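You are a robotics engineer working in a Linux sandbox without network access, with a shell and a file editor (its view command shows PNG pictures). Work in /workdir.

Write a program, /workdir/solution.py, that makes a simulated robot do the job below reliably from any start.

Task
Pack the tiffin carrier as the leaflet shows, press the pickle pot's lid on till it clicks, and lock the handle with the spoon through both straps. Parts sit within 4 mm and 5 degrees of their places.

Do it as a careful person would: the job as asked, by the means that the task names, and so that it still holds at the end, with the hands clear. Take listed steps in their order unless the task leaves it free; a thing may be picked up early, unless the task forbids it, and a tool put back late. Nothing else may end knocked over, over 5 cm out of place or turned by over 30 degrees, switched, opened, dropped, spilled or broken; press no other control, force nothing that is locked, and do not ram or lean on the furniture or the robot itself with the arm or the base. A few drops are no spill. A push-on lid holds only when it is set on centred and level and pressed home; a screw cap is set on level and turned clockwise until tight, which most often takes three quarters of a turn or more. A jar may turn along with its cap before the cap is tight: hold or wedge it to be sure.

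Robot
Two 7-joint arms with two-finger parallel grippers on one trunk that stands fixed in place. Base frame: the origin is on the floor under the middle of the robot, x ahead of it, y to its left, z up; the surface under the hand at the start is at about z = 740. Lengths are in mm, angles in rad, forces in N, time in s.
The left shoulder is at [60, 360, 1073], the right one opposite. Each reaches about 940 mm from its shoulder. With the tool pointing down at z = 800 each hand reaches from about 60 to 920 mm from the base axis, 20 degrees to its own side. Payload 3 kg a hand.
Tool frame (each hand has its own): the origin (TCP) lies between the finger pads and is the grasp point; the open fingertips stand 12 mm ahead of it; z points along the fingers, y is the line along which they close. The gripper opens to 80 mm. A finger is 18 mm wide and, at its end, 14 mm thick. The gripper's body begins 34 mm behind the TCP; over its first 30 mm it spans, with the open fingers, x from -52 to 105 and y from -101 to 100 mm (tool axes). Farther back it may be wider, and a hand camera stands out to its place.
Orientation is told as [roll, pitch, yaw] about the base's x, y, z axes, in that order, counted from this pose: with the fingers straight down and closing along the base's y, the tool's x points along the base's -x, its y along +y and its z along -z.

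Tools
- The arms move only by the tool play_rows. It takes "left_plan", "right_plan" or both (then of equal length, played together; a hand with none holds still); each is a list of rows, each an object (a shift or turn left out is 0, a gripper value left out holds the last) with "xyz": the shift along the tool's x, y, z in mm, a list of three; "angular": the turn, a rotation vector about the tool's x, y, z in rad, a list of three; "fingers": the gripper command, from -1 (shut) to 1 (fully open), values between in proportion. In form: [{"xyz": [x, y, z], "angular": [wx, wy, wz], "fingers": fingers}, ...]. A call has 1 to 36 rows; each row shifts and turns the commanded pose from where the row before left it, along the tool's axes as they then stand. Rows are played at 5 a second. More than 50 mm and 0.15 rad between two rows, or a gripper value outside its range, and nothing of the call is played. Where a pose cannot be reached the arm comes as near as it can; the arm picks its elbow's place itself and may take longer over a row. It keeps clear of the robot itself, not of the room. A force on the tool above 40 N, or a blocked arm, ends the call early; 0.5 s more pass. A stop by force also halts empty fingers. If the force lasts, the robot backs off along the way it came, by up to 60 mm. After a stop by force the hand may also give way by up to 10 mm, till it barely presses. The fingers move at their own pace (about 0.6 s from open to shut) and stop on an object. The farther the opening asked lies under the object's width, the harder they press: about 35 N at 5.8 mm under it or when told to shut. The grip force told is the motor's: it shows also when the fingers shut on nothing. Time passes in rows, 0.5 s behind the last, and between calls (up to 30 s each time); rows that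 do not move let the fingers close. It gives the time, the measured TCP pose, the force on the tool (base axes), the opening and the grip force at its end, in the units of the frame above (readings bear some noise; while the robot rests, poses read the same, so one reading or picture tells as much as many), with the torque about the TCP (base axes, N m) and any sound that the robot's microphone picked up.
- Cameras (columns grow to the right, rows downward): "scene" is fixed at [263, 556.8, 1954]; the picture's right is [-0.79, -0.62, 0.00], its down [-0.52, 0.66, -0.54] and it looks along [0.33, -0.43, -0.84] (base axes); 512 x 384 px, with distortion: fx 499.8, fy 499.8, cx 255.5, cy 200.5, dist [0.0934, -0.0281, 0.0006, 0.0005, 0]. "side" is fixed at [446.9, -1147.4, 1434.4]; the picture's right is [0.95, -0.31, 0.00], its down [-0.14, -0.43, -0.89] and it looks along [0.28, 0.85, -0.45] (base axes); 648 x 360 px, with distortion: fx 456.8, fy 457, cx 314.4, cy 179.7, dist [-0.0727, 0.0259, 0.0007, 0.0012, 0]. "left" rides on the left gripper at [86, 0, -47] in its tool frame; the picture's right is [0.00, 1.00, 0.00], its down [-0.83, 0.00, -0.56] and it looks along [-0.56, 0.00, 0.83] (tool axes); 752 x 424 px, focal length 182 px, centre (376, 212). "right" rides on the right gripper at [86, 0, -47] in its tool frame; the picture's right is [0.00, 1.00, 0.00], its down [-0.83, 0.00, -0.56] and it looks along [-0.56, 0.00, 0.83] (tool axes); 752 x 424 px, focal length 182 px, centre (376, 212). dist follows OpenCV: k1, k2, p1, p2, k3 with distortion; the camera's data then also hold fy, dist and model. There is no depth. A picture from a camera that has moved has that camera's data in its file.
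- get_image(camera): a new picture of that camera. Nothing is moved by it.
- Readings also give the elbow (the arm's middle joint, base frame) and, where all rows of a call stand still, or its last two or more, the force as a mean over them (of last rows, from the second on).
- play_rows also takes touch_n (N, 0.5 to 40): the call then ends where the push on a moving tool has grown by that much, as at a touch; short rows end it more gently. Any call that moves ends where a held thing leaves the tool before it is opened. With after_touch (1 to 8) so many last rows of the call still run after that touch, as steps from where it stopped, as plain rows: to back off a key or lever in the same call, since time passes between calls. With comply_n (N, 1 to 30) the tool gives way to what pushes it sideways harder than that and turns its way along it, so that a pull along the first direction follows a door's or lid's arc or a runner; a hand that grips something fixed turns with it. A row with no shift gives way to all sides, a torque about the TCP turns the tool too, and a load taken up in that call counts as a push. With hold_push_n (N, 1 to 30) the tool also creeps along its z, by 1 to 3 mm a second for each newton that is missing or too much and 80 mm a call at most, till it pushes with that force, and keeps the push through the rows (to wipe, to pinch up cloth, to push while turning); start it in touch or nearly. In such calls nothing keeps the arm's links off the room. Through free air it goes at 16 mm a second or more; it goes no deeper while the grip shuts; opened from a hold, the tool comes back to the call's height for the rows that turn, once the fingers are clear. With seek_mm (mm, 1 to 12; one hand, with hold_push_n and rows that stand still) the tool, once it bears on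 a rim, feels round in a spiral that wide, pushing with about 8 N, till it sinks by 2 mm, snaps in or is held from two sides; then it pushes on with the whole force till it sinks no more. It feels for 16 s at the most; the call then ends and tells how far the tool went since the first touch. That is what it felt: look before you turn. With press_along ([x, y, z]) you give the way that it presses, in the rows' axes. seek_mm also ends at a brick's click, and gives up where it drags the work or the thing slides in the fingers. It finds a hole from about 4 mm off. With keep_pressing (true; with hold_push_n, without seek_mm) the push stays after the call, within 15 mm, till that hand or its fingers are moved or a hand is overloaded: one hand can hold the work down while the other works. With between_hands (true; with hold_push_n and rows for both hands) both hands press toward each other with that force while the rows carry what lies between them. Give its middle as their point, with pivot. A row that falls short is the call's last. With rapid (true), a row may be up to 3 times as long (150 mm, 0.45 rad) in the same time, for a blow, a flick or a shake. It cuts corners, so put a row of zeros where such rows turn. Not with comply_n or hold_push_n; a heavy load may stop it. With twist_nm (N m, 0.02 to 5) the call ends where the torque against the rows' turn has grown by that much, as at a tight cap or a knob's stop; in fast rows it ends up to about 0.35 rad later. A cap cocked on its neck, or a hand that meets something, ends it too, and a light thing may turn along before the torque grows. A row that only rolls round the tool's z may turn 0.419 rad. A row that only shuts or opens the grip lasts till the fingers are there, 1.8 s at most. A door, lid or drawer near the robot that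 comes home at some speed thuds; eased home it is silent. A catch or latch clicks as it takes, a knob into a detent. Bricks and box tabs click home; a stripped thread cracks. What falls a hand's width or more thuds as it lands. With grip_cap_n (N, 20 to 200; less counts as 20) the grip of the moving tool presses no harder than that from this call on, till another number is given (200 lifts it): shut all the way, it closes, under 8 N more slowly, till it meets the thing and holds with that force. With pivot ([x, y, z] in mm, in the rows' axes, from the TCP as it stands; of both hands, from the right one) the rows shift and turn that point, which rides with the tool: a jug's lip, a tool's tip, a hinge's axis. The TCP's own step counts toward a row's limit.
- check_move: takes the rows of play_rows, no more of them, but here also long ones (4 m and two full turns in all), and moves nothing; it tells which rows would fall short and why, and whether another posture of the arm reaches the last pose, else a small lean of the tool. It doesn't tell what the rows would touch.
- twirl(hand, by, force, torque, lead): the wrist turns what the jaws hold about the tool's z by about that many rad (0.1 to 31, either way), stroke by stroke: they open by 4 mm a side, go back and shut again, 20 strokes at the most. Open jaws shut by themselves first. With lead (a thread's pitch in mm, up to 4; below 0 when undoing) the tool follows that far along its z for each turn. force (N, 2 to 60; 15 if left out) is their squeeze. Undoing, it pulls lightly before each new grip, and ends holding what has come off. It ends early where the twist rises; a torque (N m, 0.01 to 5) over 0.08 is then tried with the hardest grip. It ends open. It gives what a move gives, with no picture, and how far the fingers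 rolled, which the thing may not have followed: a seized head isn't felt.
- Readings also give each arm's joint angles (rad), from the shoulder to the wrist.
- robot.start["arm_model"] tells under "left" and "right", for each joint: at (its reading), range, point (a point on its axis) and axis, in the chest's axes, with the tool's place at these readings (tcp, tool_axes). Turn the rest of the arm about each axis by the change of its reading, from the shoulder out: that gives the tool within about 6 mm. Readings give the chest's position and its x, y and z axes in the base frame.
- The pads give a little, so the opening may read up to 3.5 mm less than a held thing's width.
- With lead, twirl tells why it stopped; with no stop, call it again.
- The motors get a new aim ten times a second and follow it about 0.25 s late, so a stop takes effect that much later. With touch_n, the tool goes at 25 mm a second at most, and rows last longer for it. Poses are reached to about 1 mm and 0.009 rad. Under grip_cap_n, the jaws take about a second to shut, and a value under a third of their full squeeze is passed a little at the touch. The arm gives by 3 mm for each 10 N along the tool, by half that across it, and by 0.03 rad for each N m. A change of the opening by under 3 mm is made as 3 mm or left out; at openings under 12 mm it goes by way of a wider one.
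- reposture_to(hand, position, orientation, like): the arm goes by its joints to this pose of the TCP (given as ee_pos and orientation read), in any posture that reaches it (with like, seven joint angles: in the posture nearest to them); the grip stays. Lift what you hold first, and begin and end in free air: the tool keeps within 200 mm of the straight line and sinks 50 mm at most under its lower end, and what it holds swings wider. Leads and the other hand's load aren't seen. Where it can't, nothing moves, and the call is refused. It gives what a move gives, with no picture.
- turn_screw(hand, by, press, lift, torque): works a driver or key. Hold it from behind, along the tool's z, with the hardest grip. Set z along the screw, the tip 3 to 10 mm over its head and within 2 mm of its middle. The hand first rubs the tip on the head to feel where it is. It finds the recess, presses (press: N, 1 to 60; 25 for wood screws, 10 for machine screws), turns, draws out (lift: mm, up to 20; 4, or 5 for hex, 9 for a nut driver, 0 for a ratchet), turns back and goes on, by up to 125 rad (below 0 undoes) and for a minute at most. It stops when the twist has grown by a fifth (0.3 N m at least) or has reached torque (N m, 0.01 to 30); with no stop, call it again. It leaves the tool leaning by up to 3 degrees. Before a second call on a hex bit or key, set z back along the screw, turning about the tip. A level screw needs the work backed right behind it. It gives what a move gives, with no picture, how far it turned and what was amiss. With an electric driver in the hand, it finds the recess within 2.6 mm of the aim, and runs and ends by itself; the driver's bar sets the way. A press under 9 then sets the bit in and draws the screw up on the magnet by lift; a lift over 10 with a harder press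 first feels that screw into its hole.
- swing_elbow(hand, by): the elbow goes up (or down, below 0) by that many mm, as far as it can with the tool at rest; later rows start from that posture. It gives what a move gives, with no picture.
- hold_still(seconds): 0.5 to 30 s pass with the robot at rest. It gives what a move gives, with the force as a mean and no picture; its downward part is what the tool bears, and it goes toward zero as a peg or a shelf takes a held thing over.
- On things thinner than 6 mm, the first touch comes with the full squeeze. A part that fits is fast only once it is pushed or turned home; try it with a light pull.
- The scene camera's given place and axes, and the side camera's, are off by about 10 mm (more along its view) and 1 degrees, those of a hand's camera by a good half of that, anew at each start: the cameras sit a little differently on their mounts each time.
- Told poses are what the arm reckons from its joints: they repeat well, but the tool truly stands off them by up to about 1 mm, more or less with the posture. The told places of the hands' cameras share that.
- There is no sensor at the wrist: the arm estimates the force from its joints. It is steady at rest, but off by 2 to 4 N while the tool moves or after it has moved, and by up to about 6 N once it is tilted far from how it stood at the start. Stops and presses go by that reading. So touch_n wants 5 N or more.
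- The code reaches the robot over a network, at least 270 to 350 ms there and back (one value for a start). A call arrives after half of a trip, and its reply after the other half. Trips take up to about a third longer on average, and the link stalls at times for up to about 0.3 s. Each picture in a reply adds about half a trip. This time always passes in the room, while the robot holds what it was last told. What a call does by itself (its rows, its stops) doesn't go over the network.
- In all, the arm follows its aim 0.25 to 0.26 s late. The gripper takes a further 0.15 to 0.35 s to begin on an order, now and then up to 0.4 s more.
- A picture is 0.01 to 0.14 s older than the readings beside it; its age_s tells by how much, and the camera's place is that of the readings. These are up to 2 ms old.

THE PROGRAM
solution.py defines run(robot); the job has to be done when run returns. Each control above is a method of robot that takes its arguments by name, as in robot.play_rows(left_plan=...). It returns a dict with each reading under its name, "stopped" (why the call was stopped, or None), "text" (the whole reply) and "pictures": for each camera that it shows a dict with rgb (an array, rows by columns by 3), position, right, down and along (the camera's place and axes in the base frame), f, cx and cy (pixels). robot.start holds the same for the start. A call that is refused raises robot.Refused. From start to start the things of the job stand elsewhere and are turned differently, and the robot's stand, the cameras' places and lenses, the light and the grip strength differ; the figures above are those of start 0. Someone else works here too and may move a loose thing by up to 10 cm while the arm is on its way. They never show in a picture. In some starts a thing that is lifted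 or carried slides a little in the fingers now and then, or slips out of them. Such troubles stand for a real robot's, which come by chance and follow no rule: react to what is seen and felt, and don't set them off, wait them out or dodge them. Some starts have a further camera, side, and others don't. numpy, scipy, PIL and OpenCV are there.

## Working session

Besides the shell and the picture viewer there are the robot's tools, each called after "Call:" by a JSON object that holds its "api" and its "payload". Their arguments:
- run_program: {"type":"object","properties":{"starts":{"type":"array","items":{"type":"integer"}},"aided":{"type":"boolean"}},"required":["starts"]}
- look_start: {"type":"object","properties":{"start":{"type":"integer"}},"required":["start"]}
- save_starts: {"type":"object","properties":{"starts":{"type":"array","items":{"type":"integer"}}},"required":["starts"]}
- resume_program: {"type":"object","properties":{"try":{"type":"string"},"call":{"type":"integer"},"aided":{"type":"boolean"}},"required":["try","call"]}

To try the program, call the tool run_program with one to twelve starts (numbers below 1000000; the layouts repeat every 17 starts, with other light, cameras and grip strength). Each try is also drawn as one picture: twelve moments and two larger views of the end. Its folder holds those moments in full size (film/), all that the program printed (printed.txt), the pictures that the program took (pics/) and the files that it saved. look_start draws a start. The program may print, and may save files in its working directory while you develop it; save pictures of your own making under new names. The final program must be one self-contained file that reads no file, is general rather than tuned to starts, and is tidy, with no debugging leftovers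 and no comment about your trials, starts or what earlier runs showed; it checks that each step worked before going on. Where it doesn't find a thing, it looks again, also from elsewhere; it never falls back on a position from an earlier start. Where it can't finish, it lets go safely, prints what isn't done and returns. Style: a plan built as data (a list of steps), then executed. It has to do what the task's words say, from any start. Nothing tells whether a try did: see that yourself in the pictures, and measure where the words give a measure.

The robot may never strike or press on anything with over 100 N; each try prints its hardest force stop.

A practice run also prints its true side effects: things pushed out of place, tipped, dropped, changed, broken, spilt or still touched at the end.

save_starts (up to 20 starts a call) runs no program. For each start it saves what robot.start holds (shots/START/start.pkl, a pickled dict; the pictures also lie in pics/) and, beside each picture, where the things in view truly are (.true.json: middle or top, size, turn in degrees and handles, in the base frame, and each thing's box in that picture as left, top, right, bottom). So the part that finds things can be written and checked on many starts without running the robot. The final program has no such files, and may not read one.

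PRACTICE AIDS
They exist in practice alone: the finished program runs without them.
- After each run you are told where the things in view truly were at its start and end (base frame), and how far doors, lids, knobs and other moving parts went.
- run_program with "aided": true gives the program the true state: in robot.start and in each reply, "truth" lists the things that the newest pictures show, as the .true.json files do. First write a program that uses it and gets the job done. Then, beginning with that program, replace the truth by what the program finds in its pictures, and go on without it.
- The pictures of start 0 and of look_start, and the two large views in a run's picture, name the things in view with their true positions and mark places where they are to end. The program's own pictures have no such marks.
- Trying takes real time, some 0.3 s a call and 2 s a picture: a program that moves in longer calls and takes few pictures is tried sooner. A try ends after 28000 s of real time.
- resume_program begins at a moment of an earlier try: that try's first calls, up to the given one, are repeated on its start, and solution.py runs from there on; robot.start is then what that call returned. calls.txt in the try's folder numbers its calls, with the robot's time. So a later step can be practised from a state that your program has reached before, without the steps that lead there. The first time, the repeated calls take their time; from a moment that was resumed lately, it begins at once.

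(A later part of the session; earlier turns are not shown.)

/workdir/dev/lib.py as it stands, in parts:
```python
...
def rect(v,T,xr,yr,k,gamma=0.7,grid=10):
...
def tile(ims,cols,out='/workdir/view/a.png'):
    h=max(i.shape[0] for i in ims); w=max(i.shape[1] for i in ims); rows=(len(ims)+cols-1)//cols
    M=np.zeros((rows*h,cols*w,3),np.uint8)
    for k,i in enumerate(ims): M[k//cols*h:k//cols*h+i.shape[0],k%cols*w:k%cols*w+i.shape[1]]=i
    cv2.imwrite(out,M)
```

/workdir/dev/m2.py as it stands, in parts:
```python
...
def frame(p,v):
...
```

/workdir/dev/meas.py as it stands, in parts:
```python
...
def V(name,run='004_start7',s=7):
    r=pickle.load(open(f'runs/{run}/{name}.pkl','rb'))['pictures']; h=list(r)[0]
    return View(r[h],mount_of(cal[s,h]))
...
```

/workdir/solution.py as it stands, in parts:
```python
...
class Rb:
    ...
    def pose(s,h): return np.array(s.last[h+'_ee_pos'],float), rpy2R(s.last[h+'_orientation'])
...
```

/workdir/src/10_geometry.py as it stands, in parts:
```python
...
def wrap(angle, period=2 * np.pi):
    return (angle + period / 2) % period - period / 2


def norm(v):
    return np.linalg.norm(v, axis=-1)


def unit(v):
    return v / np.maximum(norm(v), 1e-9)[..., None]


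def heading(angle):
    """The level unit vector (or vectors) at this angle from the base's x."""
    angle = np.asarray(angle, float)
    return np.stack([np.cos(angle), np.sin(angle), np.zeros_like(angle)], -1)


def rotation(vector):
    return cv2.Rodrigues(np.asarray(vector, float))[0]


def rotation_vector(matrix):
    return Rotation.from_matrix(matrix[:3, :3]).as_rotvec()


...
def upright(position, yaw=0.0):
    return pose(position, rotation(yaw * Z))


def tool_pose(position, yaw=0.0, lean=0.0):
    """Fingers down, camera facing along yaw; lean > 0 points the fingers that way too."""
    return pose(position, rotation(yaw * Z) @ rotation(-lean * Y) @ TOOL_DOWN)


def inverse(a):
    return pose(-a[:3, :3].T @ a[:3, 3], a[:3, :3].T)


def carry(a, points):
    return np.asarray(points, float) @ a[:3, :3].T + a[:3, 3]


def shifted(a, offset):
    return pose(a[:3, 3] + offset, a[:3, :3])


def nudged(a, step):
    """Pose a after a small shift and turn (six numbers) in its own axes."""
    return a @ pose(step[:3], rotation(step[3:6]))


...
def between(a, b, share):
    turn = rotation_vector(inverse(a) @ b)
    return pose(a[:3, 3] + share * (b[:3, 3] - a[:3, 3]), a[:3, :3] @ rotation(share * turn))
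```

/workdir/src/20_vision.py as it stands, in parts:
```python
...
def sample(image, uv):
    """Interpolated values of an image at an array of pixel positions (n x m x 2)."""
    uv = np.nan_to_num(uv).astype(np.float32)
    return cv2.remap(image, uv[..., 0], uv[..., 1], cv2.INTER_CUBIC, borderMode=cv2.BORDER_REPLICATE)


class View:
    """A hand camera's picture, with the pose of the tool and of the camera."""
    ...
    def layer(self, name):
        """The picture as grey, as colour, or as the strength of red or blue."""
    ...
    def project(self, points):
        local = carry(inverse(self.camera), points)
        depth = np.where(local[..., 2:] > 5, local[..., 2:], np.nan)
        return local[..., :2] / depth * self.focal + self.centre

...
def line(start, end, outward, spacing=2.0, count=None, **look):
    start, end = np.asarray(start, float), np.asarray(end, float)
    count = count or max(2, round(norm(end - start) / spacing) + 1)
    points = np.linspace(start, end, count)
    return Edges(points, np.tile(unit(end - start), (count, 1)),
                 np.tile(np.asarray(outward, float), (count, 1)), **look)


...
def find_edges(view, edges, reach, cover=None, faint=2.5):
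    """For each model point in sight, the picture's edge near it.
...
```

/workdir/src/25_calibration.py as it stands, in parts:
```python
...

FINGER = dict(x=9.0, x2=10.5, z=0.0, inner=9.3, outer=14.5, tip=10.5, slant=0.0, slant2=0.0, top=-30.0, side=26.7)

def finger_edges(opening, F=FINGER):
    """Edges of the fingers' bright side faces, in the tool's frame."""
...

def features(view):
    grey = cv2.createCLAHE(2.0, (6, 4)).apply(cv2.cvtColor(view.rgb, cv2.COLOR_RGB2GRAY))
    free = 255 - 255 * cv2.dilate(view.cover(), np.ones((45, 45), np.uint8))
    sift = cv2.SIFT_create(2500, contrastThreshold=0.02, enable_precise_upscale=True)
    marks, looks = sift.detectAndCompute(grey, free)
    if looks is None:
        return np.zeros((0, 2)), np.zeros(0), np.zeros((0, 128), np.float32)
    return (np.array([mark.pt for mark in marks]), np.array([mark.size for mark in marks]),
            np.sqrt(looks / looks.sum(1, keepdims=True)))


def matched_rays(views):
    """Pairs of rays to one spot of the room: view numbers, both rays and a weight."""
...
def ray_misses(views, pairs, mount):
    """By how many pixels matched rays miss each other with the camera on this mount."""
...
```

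View /workdir/view/a.png

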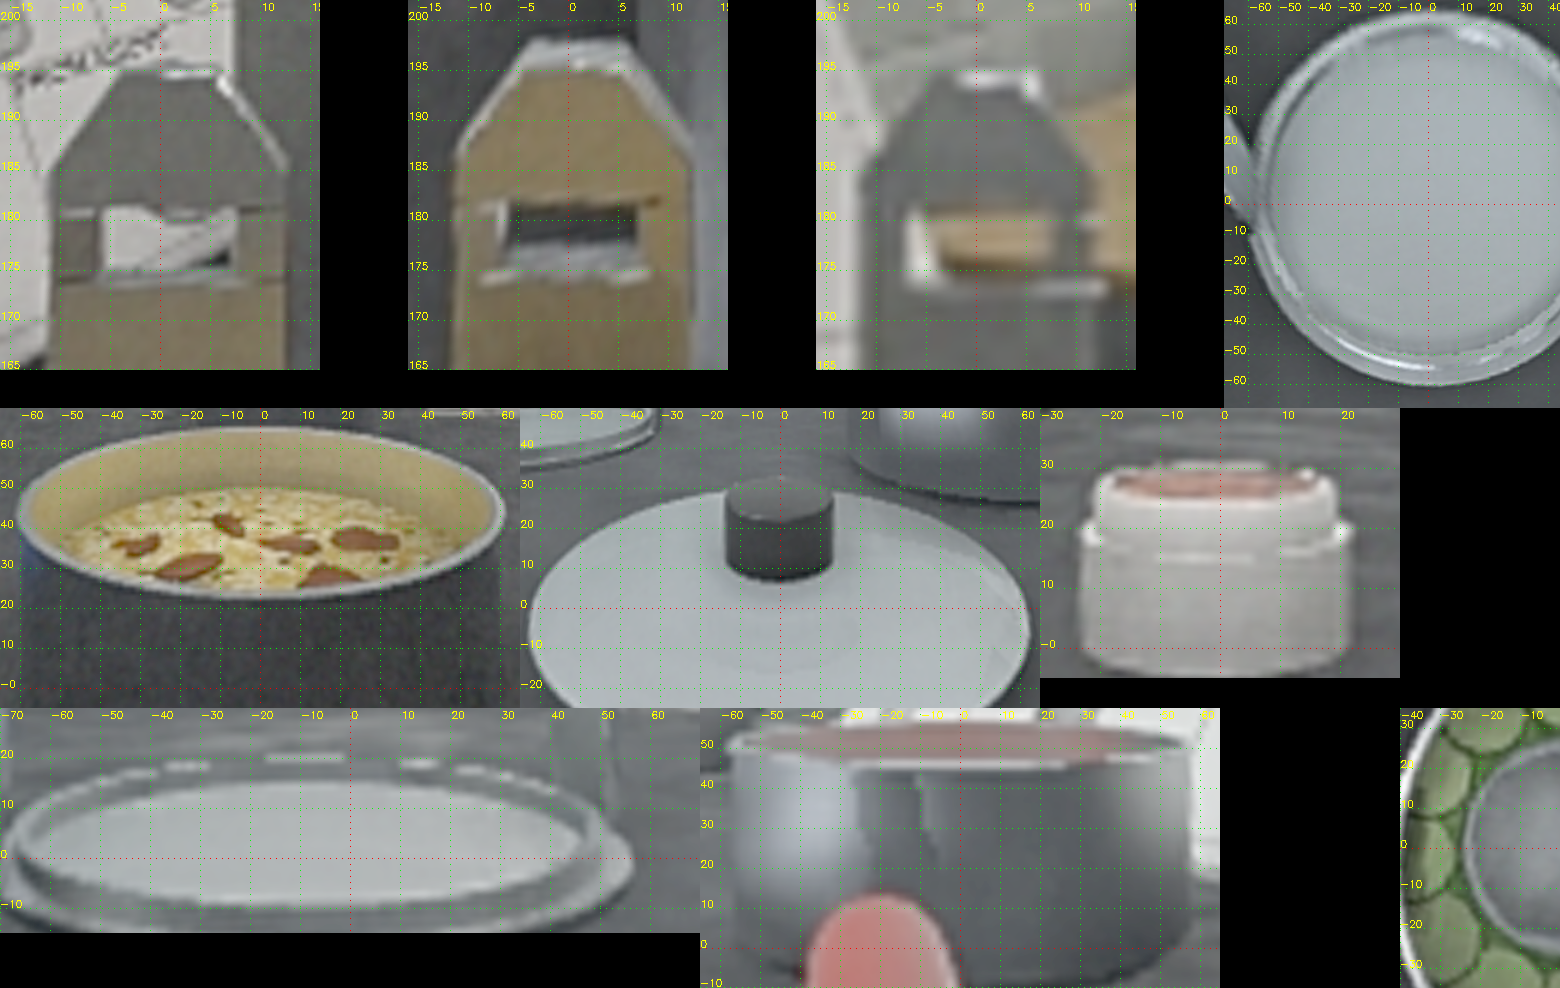

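```bash
cd /workdir; python3 - <<'E'
s=open('src/25_calibration.py').read()
a=s.index('FINGER = dict'); b=s.index('def features')
s=s[:a]+'''def finger_edges(opening):
    """Edges of the fingers' bright side faces, in the tool's frame."""
    white = dict(contrast=1, layer="grey", spacing=1.0)
    result = []
    for side in (-1, 1):
        def at(x, y, z):
            return x, side * (opening / 2 + y), z
        result += [line(at(9, 9.42, -3), at(9, 9.42, 8.5), -side * Y, **white),
                   line(at(9, 14.51, -3), at(9, 14.51, 8.5), side * Y, **white),
                   line(at(9, 10.8, 10.43), at(9, 13, 10.43), Z, weight=2, **white),
                   line(at(10.5, 15.64, -7), at(10.5, 24.27, -20), side * Y, **white),
                   line(at(10.5, 25.5, -23), at(10.5, 25.5, -28), side * Y, **white),
                   line(at(10.5, 15, -30.14), at(10.5, 25, -30.14), -Z, **white)]
    return result


'''+s[b:]+'''def calibrate_mount(views):
    """Where the camera really sits on the hand, from views of the room and of the own fingers.

    Returns the mount and the matched rays; the mount is None if the views disagree.
    """
    pairs = matched_rays(views)
    if len(pairs) < 60:
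        return None, pairs
    scale = np.array([1, 1, 1, 0.01, 0.01, 0.01])

    def mount(x):
        return nudged(NOMINAL_MOUNT, x * scale)

    def finger_misses(x, points, pixels, normals, weights):
        local = carry(inverse(mount(x)), points)
        uv = local[:, :2] / local[:, 2:] * views[0].focal + views[0].centre
        return weights * np.sum((uv - pixels) * normals, 1)

    x = np.zeros(6)
    for slack in (3, 1, 0.3):
        x = least_squares(lambda x: ray_misses(views, pairs, mount(x)), x, loss="cauchy", f_scale=slack).x
    for reach in (5, 3, 1.5):
        hits = []
        for view in views:
            view.camera = view.tool @ mount(x)
            for edges in finger_edges(view.opening):
                seen, uv, normal, trust = find_edges(view, edges.at(view.tool), reach, faint=12)
                hits.append((edges.points[seen], uv, normal, 0.4 * edges.weight * trust))
        hits = [np.concatenate(column) for column in zip(*hits)]
        x = least_squares(lambda x: np.r_[ray_misses(views, pairs, mount(x)), finger_misses(x, *hits)],
                          x, loss="cauchy", f_scale=0.15 * reach).x
    for view in views:
        view.camera = view.tool @ mount(x)
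    agreed = np.mean(np.abs(ray_misses(views, pairs, mount(x))) < 1) > 0.4
    return (mount(x) if agreed and norm(x[:3]) < 35 else None), pairs


'''
open('src/25_calibration.py','w').write(s)
E
cat > src/30_arm.py <<'E'
# ---------------------------------------------------------------- arms

WRIST_BACK, WRIST_OFFSET, ARM_LENGTH = 207.0, 88.0, 719.0
WRIST_RANGE = (-3.648, 2.077)
FINGERTIP = 10.5


class Trouble(Exception):
    """A step did not go as it should have."""


@dataclass
class Pace:
    """The longest shift and turn of one row."""
    shift: float
    turn: float


BRISK, STEADY, SLOW, CREEP = Pace(45, 0.135), Pace(26, 0.09), Pace(6, 0.03), Pace(1.2, 0.01)


def tool_yaw(tools):
    return np.arctan2(-tools[..., 0, 1], tools[..., 1, 1])


class Arm:
    """One arm with its gripper and its camera."""

    def __init__(self, robot, name):
        self.robot, self.name = robot, name
        self.side = 1 if name == "left" else -1
        start = self.reading = robot.start
        self.shoulder = np.add(start["chest position"],
                               np.dot(start["arm_model"][name]["point"][0], start["chest axes"]))
        self.mount = NOMINAL_MOUNT
        self.aim = self.tool
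        self.sounds = ""

    # What the arm can do.

    def wrist(self, tools):
        """Where the wrist stands, as near to the shoulder as may be, for tool poses."""
        axis = tools[..., :3, 2]
        flange = tools[..., :3, 3] - WRIST_BACK * axis
        away = flange - self.shoulder
        return flange - WRIST_OFFSET * unit(away - axis * np.sum(away * axis, -1, keepdims=True))

    def spare_reach(self, tools):
        return ARM_LENGTH - norm(self.wrist(tools) - self.shoulder)

    def wrist_turn(self, tools):
        """The last joint's angle for tool poses, and how far that is from its limits."""
        axis = tools[..., :3, 2]
        outward = tools[..., :3, 3] - WRIST_BACK * axis - self.wrist(tools)
        turn = self.side * np.arctan2(-np.sum(outward * tools[..., :3, 1], -1),
                                      -np.sum(outward * tools[..., :3, 0], -1))
        middle, half = np.mean(WRIST_RANGE), np.ptp(WRIST_RANGE) / 2
        off_middle = wrap(turn - middle)
        return middle + off_middle, half - np.abs(off_middle)

    def swing(self, start, end):
        """The turn about the vertical from one tool pose to another that the last joint allows."""
        def yaw(tool):
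            away = tool[:3, 3] - self.shoulder
            return np.arctan2(away[1], away[0]) + self.side * self.wrist_turn(tool)[0]
        rough = yaw(end) - yaw(start)
        return rough + wrap(tool_yaw(end) - tool_yaw(start) - rough)

    def leg(self, start, end, pace):
        """Poses, one for each row, that lead straight from start to end, easing in and out."""
        swing = self.swing(start, end)
        if gap(start, end)[1] < 0.3 and abs(swing) > np.pi:
            swing = wrap(swing)
        unswung = pose(end[:3, 3], rotation(-swing * Z) @ end[:3, :3])
        distance, lean = gap(start, unswung)
        rows = max(distance / pace.shift, (abs(swing) + lean) / pace.turn)
        count = int(np.ceil(rows)) + 1 if rows > 1 else 1
        steps = np.ones(count)
        if count > 2:
            steps[[0, -1]] = 0.5
        poses = []
        for share in np.cumsum(steps) / steps.sum():
            at = between(start, unswung, share)
            poses.append(pose(at[:3, 3], rotation(share * swing * Z) @ at[:3, :3]))
        return poses

    # What the arm tells.

    @property
    def tool(self):
        axes = Rotation.from_euler("xyz", self.reading[self.name + "_orientation"]).as_matrix()
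        return pose(self.reading[self.name + "_ee_pos"], axes @ TOOL_DOWN)

    @property
    def opening(self):
        return self.reading[self.name + "_opening"]

    @property
    def force(self):
        return np.array(self.reading[self.name + "_wrist_force"], float)

    def look(self):
        picture = self.robot.get_image(camera=self.name)["pictures"][self.name]
        return View(picture, self.mount, self.opening)

    # What the arm does.

    def play(self, poses, opening=None, **options):
        """Go through these poses, one a row.  Returns why the arm stopped early, or None."""
        for first in range(0, len(poses), 36):
            rows = []
            for target in poses[first:first + 36]:
                step = inverse(self.aim) @ target
                rows.append({"xyz": step[:3, 3].tolist(), "angular": rotation_vector(step).tolist()})
                self.aim = target
            if opening is not None and first == 0:
                rows[0]["fingers"] = float(np.clip(opening / 40 - 1, -1, 1))
            try:
                self.reading = self.robot.play_rows(**{self.name + "_plan": rows}, **options)
            except self.robot.Refused as refusal:
                self.aim = self.tool
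                raise Trouble(f"the {self.name} arm refused a move: {refusal}") from None
            distance, angle = gap(self.aim, self.tool)
            if self.reading["stopped"] or distance > 12 or angle > 0.06:
                self.aim = self.tool
                return self.reading["stopped"] or "fell short"
        return None

    def move(self, *targets, pace=BRISK, **options):
        poses = []
        for target in targets:
            poses += self.leg(poses[-1] if poses else self.aim, target, pace)
        return self.play(poses, **options)

    def set_opening(self, opening, **options):
        self.play([self.aim], opening, **options)
        for _ in range(4):
            before = self.opening
            self.play([self.aim] * 2)
            if abs(self.opening - before) < 0.3:
                break


E
cat > dev/build.py <<'E'
import glob,sys
# build.py [extra files...]  -> solution.py
s=''.join(open(f).read() for f in sorted(glob.glob('/workdir/src/*.py')))
for f in sys.argv[1:]: s+='\n'+open(f).read()
open('/workdir/solution.py','w').write(s.rstrip('\n')+'\n')
E
cat > dev/x_common.py <<'E'
import pickle
np.set_printoptions(precision=2,suppress=True,linewidth=200)
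LOG=open('log.txt','w')
def log(*a): print(*a,file=LOG,flush=True)
def look_pose(target,dist,yaw,elev):
    T=tool_pose((0,0,0),yaw,np.pi/2-CAMERA_DIP-elev); C=T@NOMINAL_MOUNT
    return shifted(T,np.array(target,float)-dist*C[:3,2]-C[:3,3])
def keep(v,name):
    v.layers={}; pickle.dump(v.__dict__,open(name+'.pkl','wb'))
def calib(arm):
    views=[]; s=arm.side
    for (x,y,z,yaw,lean) in [(600,200,1080,0,0),(700,250,1020,-60,0),(650,100,1030,0,-20),(640,230,1020,60,0),(560,300,1020,0,20),(690,200,1030,-90,-20)]:
        arm.move(tool_pose((x,s*y,z),s*rad(yaw),rad(lean))); views.append(arm.look())
    m,pairs=calibrate_mount(views); arm.mount=m
    log(arm.name,len(pairs),(inverse(NOMINAL_MOUNT)@m)[:3,3],100*rotation_vector(inverse(NOMINAL_MOUNT)@m))
    return views
def park(arm): arm.move(tool_pose((420,arm.side*450,1080)))
E
cat > dev/x1.py <<'E'
def run(robot):
    L,R=Arm(robot,'left'),Arm(robot,'right')
    park(L); calib(R)
    def v(arm,name,t,d,yaw,el,via=1000):
        T=look_pose(t,d,rad(yaw),rad(el)); a=arm.aim.copy(); a[2,3]=via; b=T.copy(); b[2,3]=via
        log(name,arm.spare_reach(T),arm.wrist_turn(T),arm.move(a,b,T),arm.reading[arm.name+'_joint angles']); keep(arm.look(),name)
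    v(R,'k1',(905,-265,790),150,-11,35)
    v(R,'k2',(905,-265,790),175,10,25)
    v(R,'c1',(790,-207,775),170,10,70)
    v(R,'c2',(790,-207,775),170,20,35)
    park(R); calib(L)
    v(L,'s1',(919,189,760),200,-10,35)
    v(L,'s2',(919,189,770),190,-50,40)
    v(L,'s3',(919,189,770),190,30,40)
    v(L,'r1',(658,214,775),170,-10,40)
    v(L,'r2',(658,214,775),170,-60,60)
E
python3 dev/build.py dev/x_common.py dev/x1.py
```

```text
(no output)
```

Call:
{"api": "run_program", "payload": {"starts": [7], "aided": true}}

```text
start 7: the program ran to its end; ended at 94 s after 44 calls; force stops 0; side effects: none; picture: runs/008_start7/film.png
truly, at the start (base frame, mm): tiffin frame middle [730.0, 1.0, 837.0], turned -57.0 degrees; chicken rice tin middle [658.0, 214.0, 766.0], turned -37.0 degrees; curry tin middle [790.0, -207.0, 766.0], turned 178.0 degrees; salad tin middle [919.0, 189.0, 766.0], turned -147.0 degrees; pickle pot middle [846.0, 370.0, 754.0], turned 6.0 degrees; tiffin lid middle [653.0, -184.0, 754.0], turned 3.0 degrees; tiffin handle middle [639.0, -367.0, 765.0], turned 53.0 degrees; tiffin spoon middle [584.0, -2.0, 759.0], turned -79.0 degrees; pickle pot lid middle [709.0, 347.0, 746.0], turned 91.0 degrees; spoon rest middle [584.0, -2.0, 749.0], turned -79.0 degrees; leaflet middle [1010.0, -138.0, 873.0], turned -101.0 degrees
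truly, at the end (base frame, mm): tiffin frame middle [730.0, 1.0, 837.0], turned -57.0 degrees; chicken rice tin middle [658.0, 214.0, 766.0], turned -37.0 degrees; curry tin middle [790.0, -207.0, 766.0], turned 178.0 degrees; salad tin middle [919.0, 189.0, 766.0], turned -147.0 degrees; pickle pot middle [846.0, 370.0, 754.0], turned 6.0 degrees; tiffin lid middle [653.0, -184.0, 754.0], turned 3.0 degrees; tiffin handle middle [639.0, -367.0, 765.0], turned 53.0 degrees; tiffin spoon middle [584.0, -2.0, 759.0], turned -79.0 degrees; pickle pot lid middle [709.0, 347.0, 746.0], turned 91.0 degrees; spoon rest middle [584.0, -2.0, 749.0], turned -79.0 degrees
```

```bash
cd /workdir; cat runs/008_start7/log.txt
```

```text
right 660 [ 3.46 -0.24  1.31] [-0.58 -0.14  1.05]
k1 44.043390379033895 (np.float64(0.3682718380050296), np.float64(1.7087281619949701)) None [0.387, 1.037, -0.377, 1.171, 0.281, 0.648, 0.232]
k2 106.15932009357459 (np.float64(-0.09254328151761304), np.float64(2.1695432815176128)) None [0.243, 0.831, -0.133, 1.559, 0.41, 0.232, -0.372]
c1 -6.349515472973849 (np.float64(0.030524380794727746), np.float64(2.046475619205272)) fell short [0.264, 1.087, -0.23, 0.527, 0.197, 1.681, -0.028]
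c2 167.33287115679514 (np.float64(-0.18199429017505353), np.float64(2.2589942901750533)) None [0.284, 0.634, -0.079, 1.859, 0.297, 0.302, -0.389]
left 444 [ 5.05 -2.52  1.13] [ 0.04 -1.31  0.73]
s1 63.79291623254619 (np.float64(0.028097139787282677), np.float64(2.048902860212717)) None [0.339, 0.934, -0.187, 1.316, 0.239, 0.55, -0.103]
s2 9.319639001733094 (np.float64(-0.7800717702803797), np.float64(2.8570717702803794)) None [0.115, 1.154, 0.023, 0.813, 0.202, 0.979, -0.845]
s3 6.222270875733898 (np.float64(0.8279205664152636), np.float64(1.2490794335847362)) None [0.405, 1.199, -0.302, 0.764, 0.087, 1.004, 0.801]
r1 277.5724546675057 (np.float64(0.07945920491510505), np.float64(1.9975407950848947)) None [0.401, 0.365, -0.14, 2.299, 0.106, 0.206, 0.005]
r2 182.63664076185262 (np.float64(-0.7949155735277562), np.float64(2.8530844264722437)) None [0.382, 0.492, -0.143, 1.93, 0.023, 0.777, -0.806]
```

```bash
cd /workdir; cat >> dev/lib.py <<'E'
def load(f):
    v=View.__new__(View); v.__dict__=pickle.load(open(f,'rb')); return v
E
cat > dev/m3.py <<'E'
exec(open('/workdir/dev/meas.py').read())
K=lambda n: load(f'runs/008_start7/{n}.pkl')
yaw=rad(-101); ex=heading(yaw); back=heading(yaw+np.pi/2); sl=rad(55)
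ey=np.cos(sl)*back+np.sin(sl)*Z
o=np.array([1010,-138,741.])-96.5*back
P=pose(o,np.column_stack([ex,ey,np.cross(ex,ey)]))
ims=[rect(K('k1'),P,(70,215),(0,105),5.2,gamma=1.3,grid=0),rect(K('k2'),P,(70,215),(0,105),5.2,gamma=1.3,grid=0)]
def best_z(vs,c,r0,r1,zs):
    A,B=np.meshgrid(np.arange(-50,50,.7),np.arange(-50,50,.7)); m=(np.hypot(A,B)>r0)&(np.hypot(A,B)<r1); out=[]
    for z in zs:
        P=np.stack([A+c[0],B+c[1],0*A+740+z],-1); I=[]
        for v in vs:
            i=sample(v.layer('grey'),v.project(P)); i=i-cv2.GaussianBlur(i,(0,0),5); I.append(i[m]/np.linalg.norm(i[m]))
        out.append(np.mean([a@b for a,b in itertools.combinations(I,2)]))
    k=np.argmax(out); return zs[k],out[k]
zs=np.arange(0,50,.5)
print('rice',best_z([K('r1'),K('r2'),V('t1')],(658,214),0,30,zs))
print('curry',best_z([K('c1'),K('c2')],(790,-207),0,30,zs))
print('salad',best_z([K('s2'),K('s3'),V('t3')],(919,189),29,42,zs),best_z([K('s2'),K('s3'),V('t3')],(919,189),22,28,zs))
ims+=[np.hstack([rect(K('s2'),upright((919,189,740+16)),(-60,60),(-60,60),3.1),rect(K('s3'),upright((919,189,740+16)),(-60,60),(-60,60),3.1)]),np.hstack([rect(K('s1'),upright((919,189,740+16)),(-60,60),(-60,60),3.1),rect(K('c1'),upright((790,-207,740+51)),(-60,60),(-60,60),3.1)])]
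tile(ims,2)
E
python3 dev/m3.py
```

```text
rice (np.float64(31.5), np.float32(0.90349007))
curry (np.float64(32.0), np.float32(0.906946))
salad (np.float64(22.0), np.float32(0.39384553)) (np.float64(21.5), np.float32(0.6930008))
```

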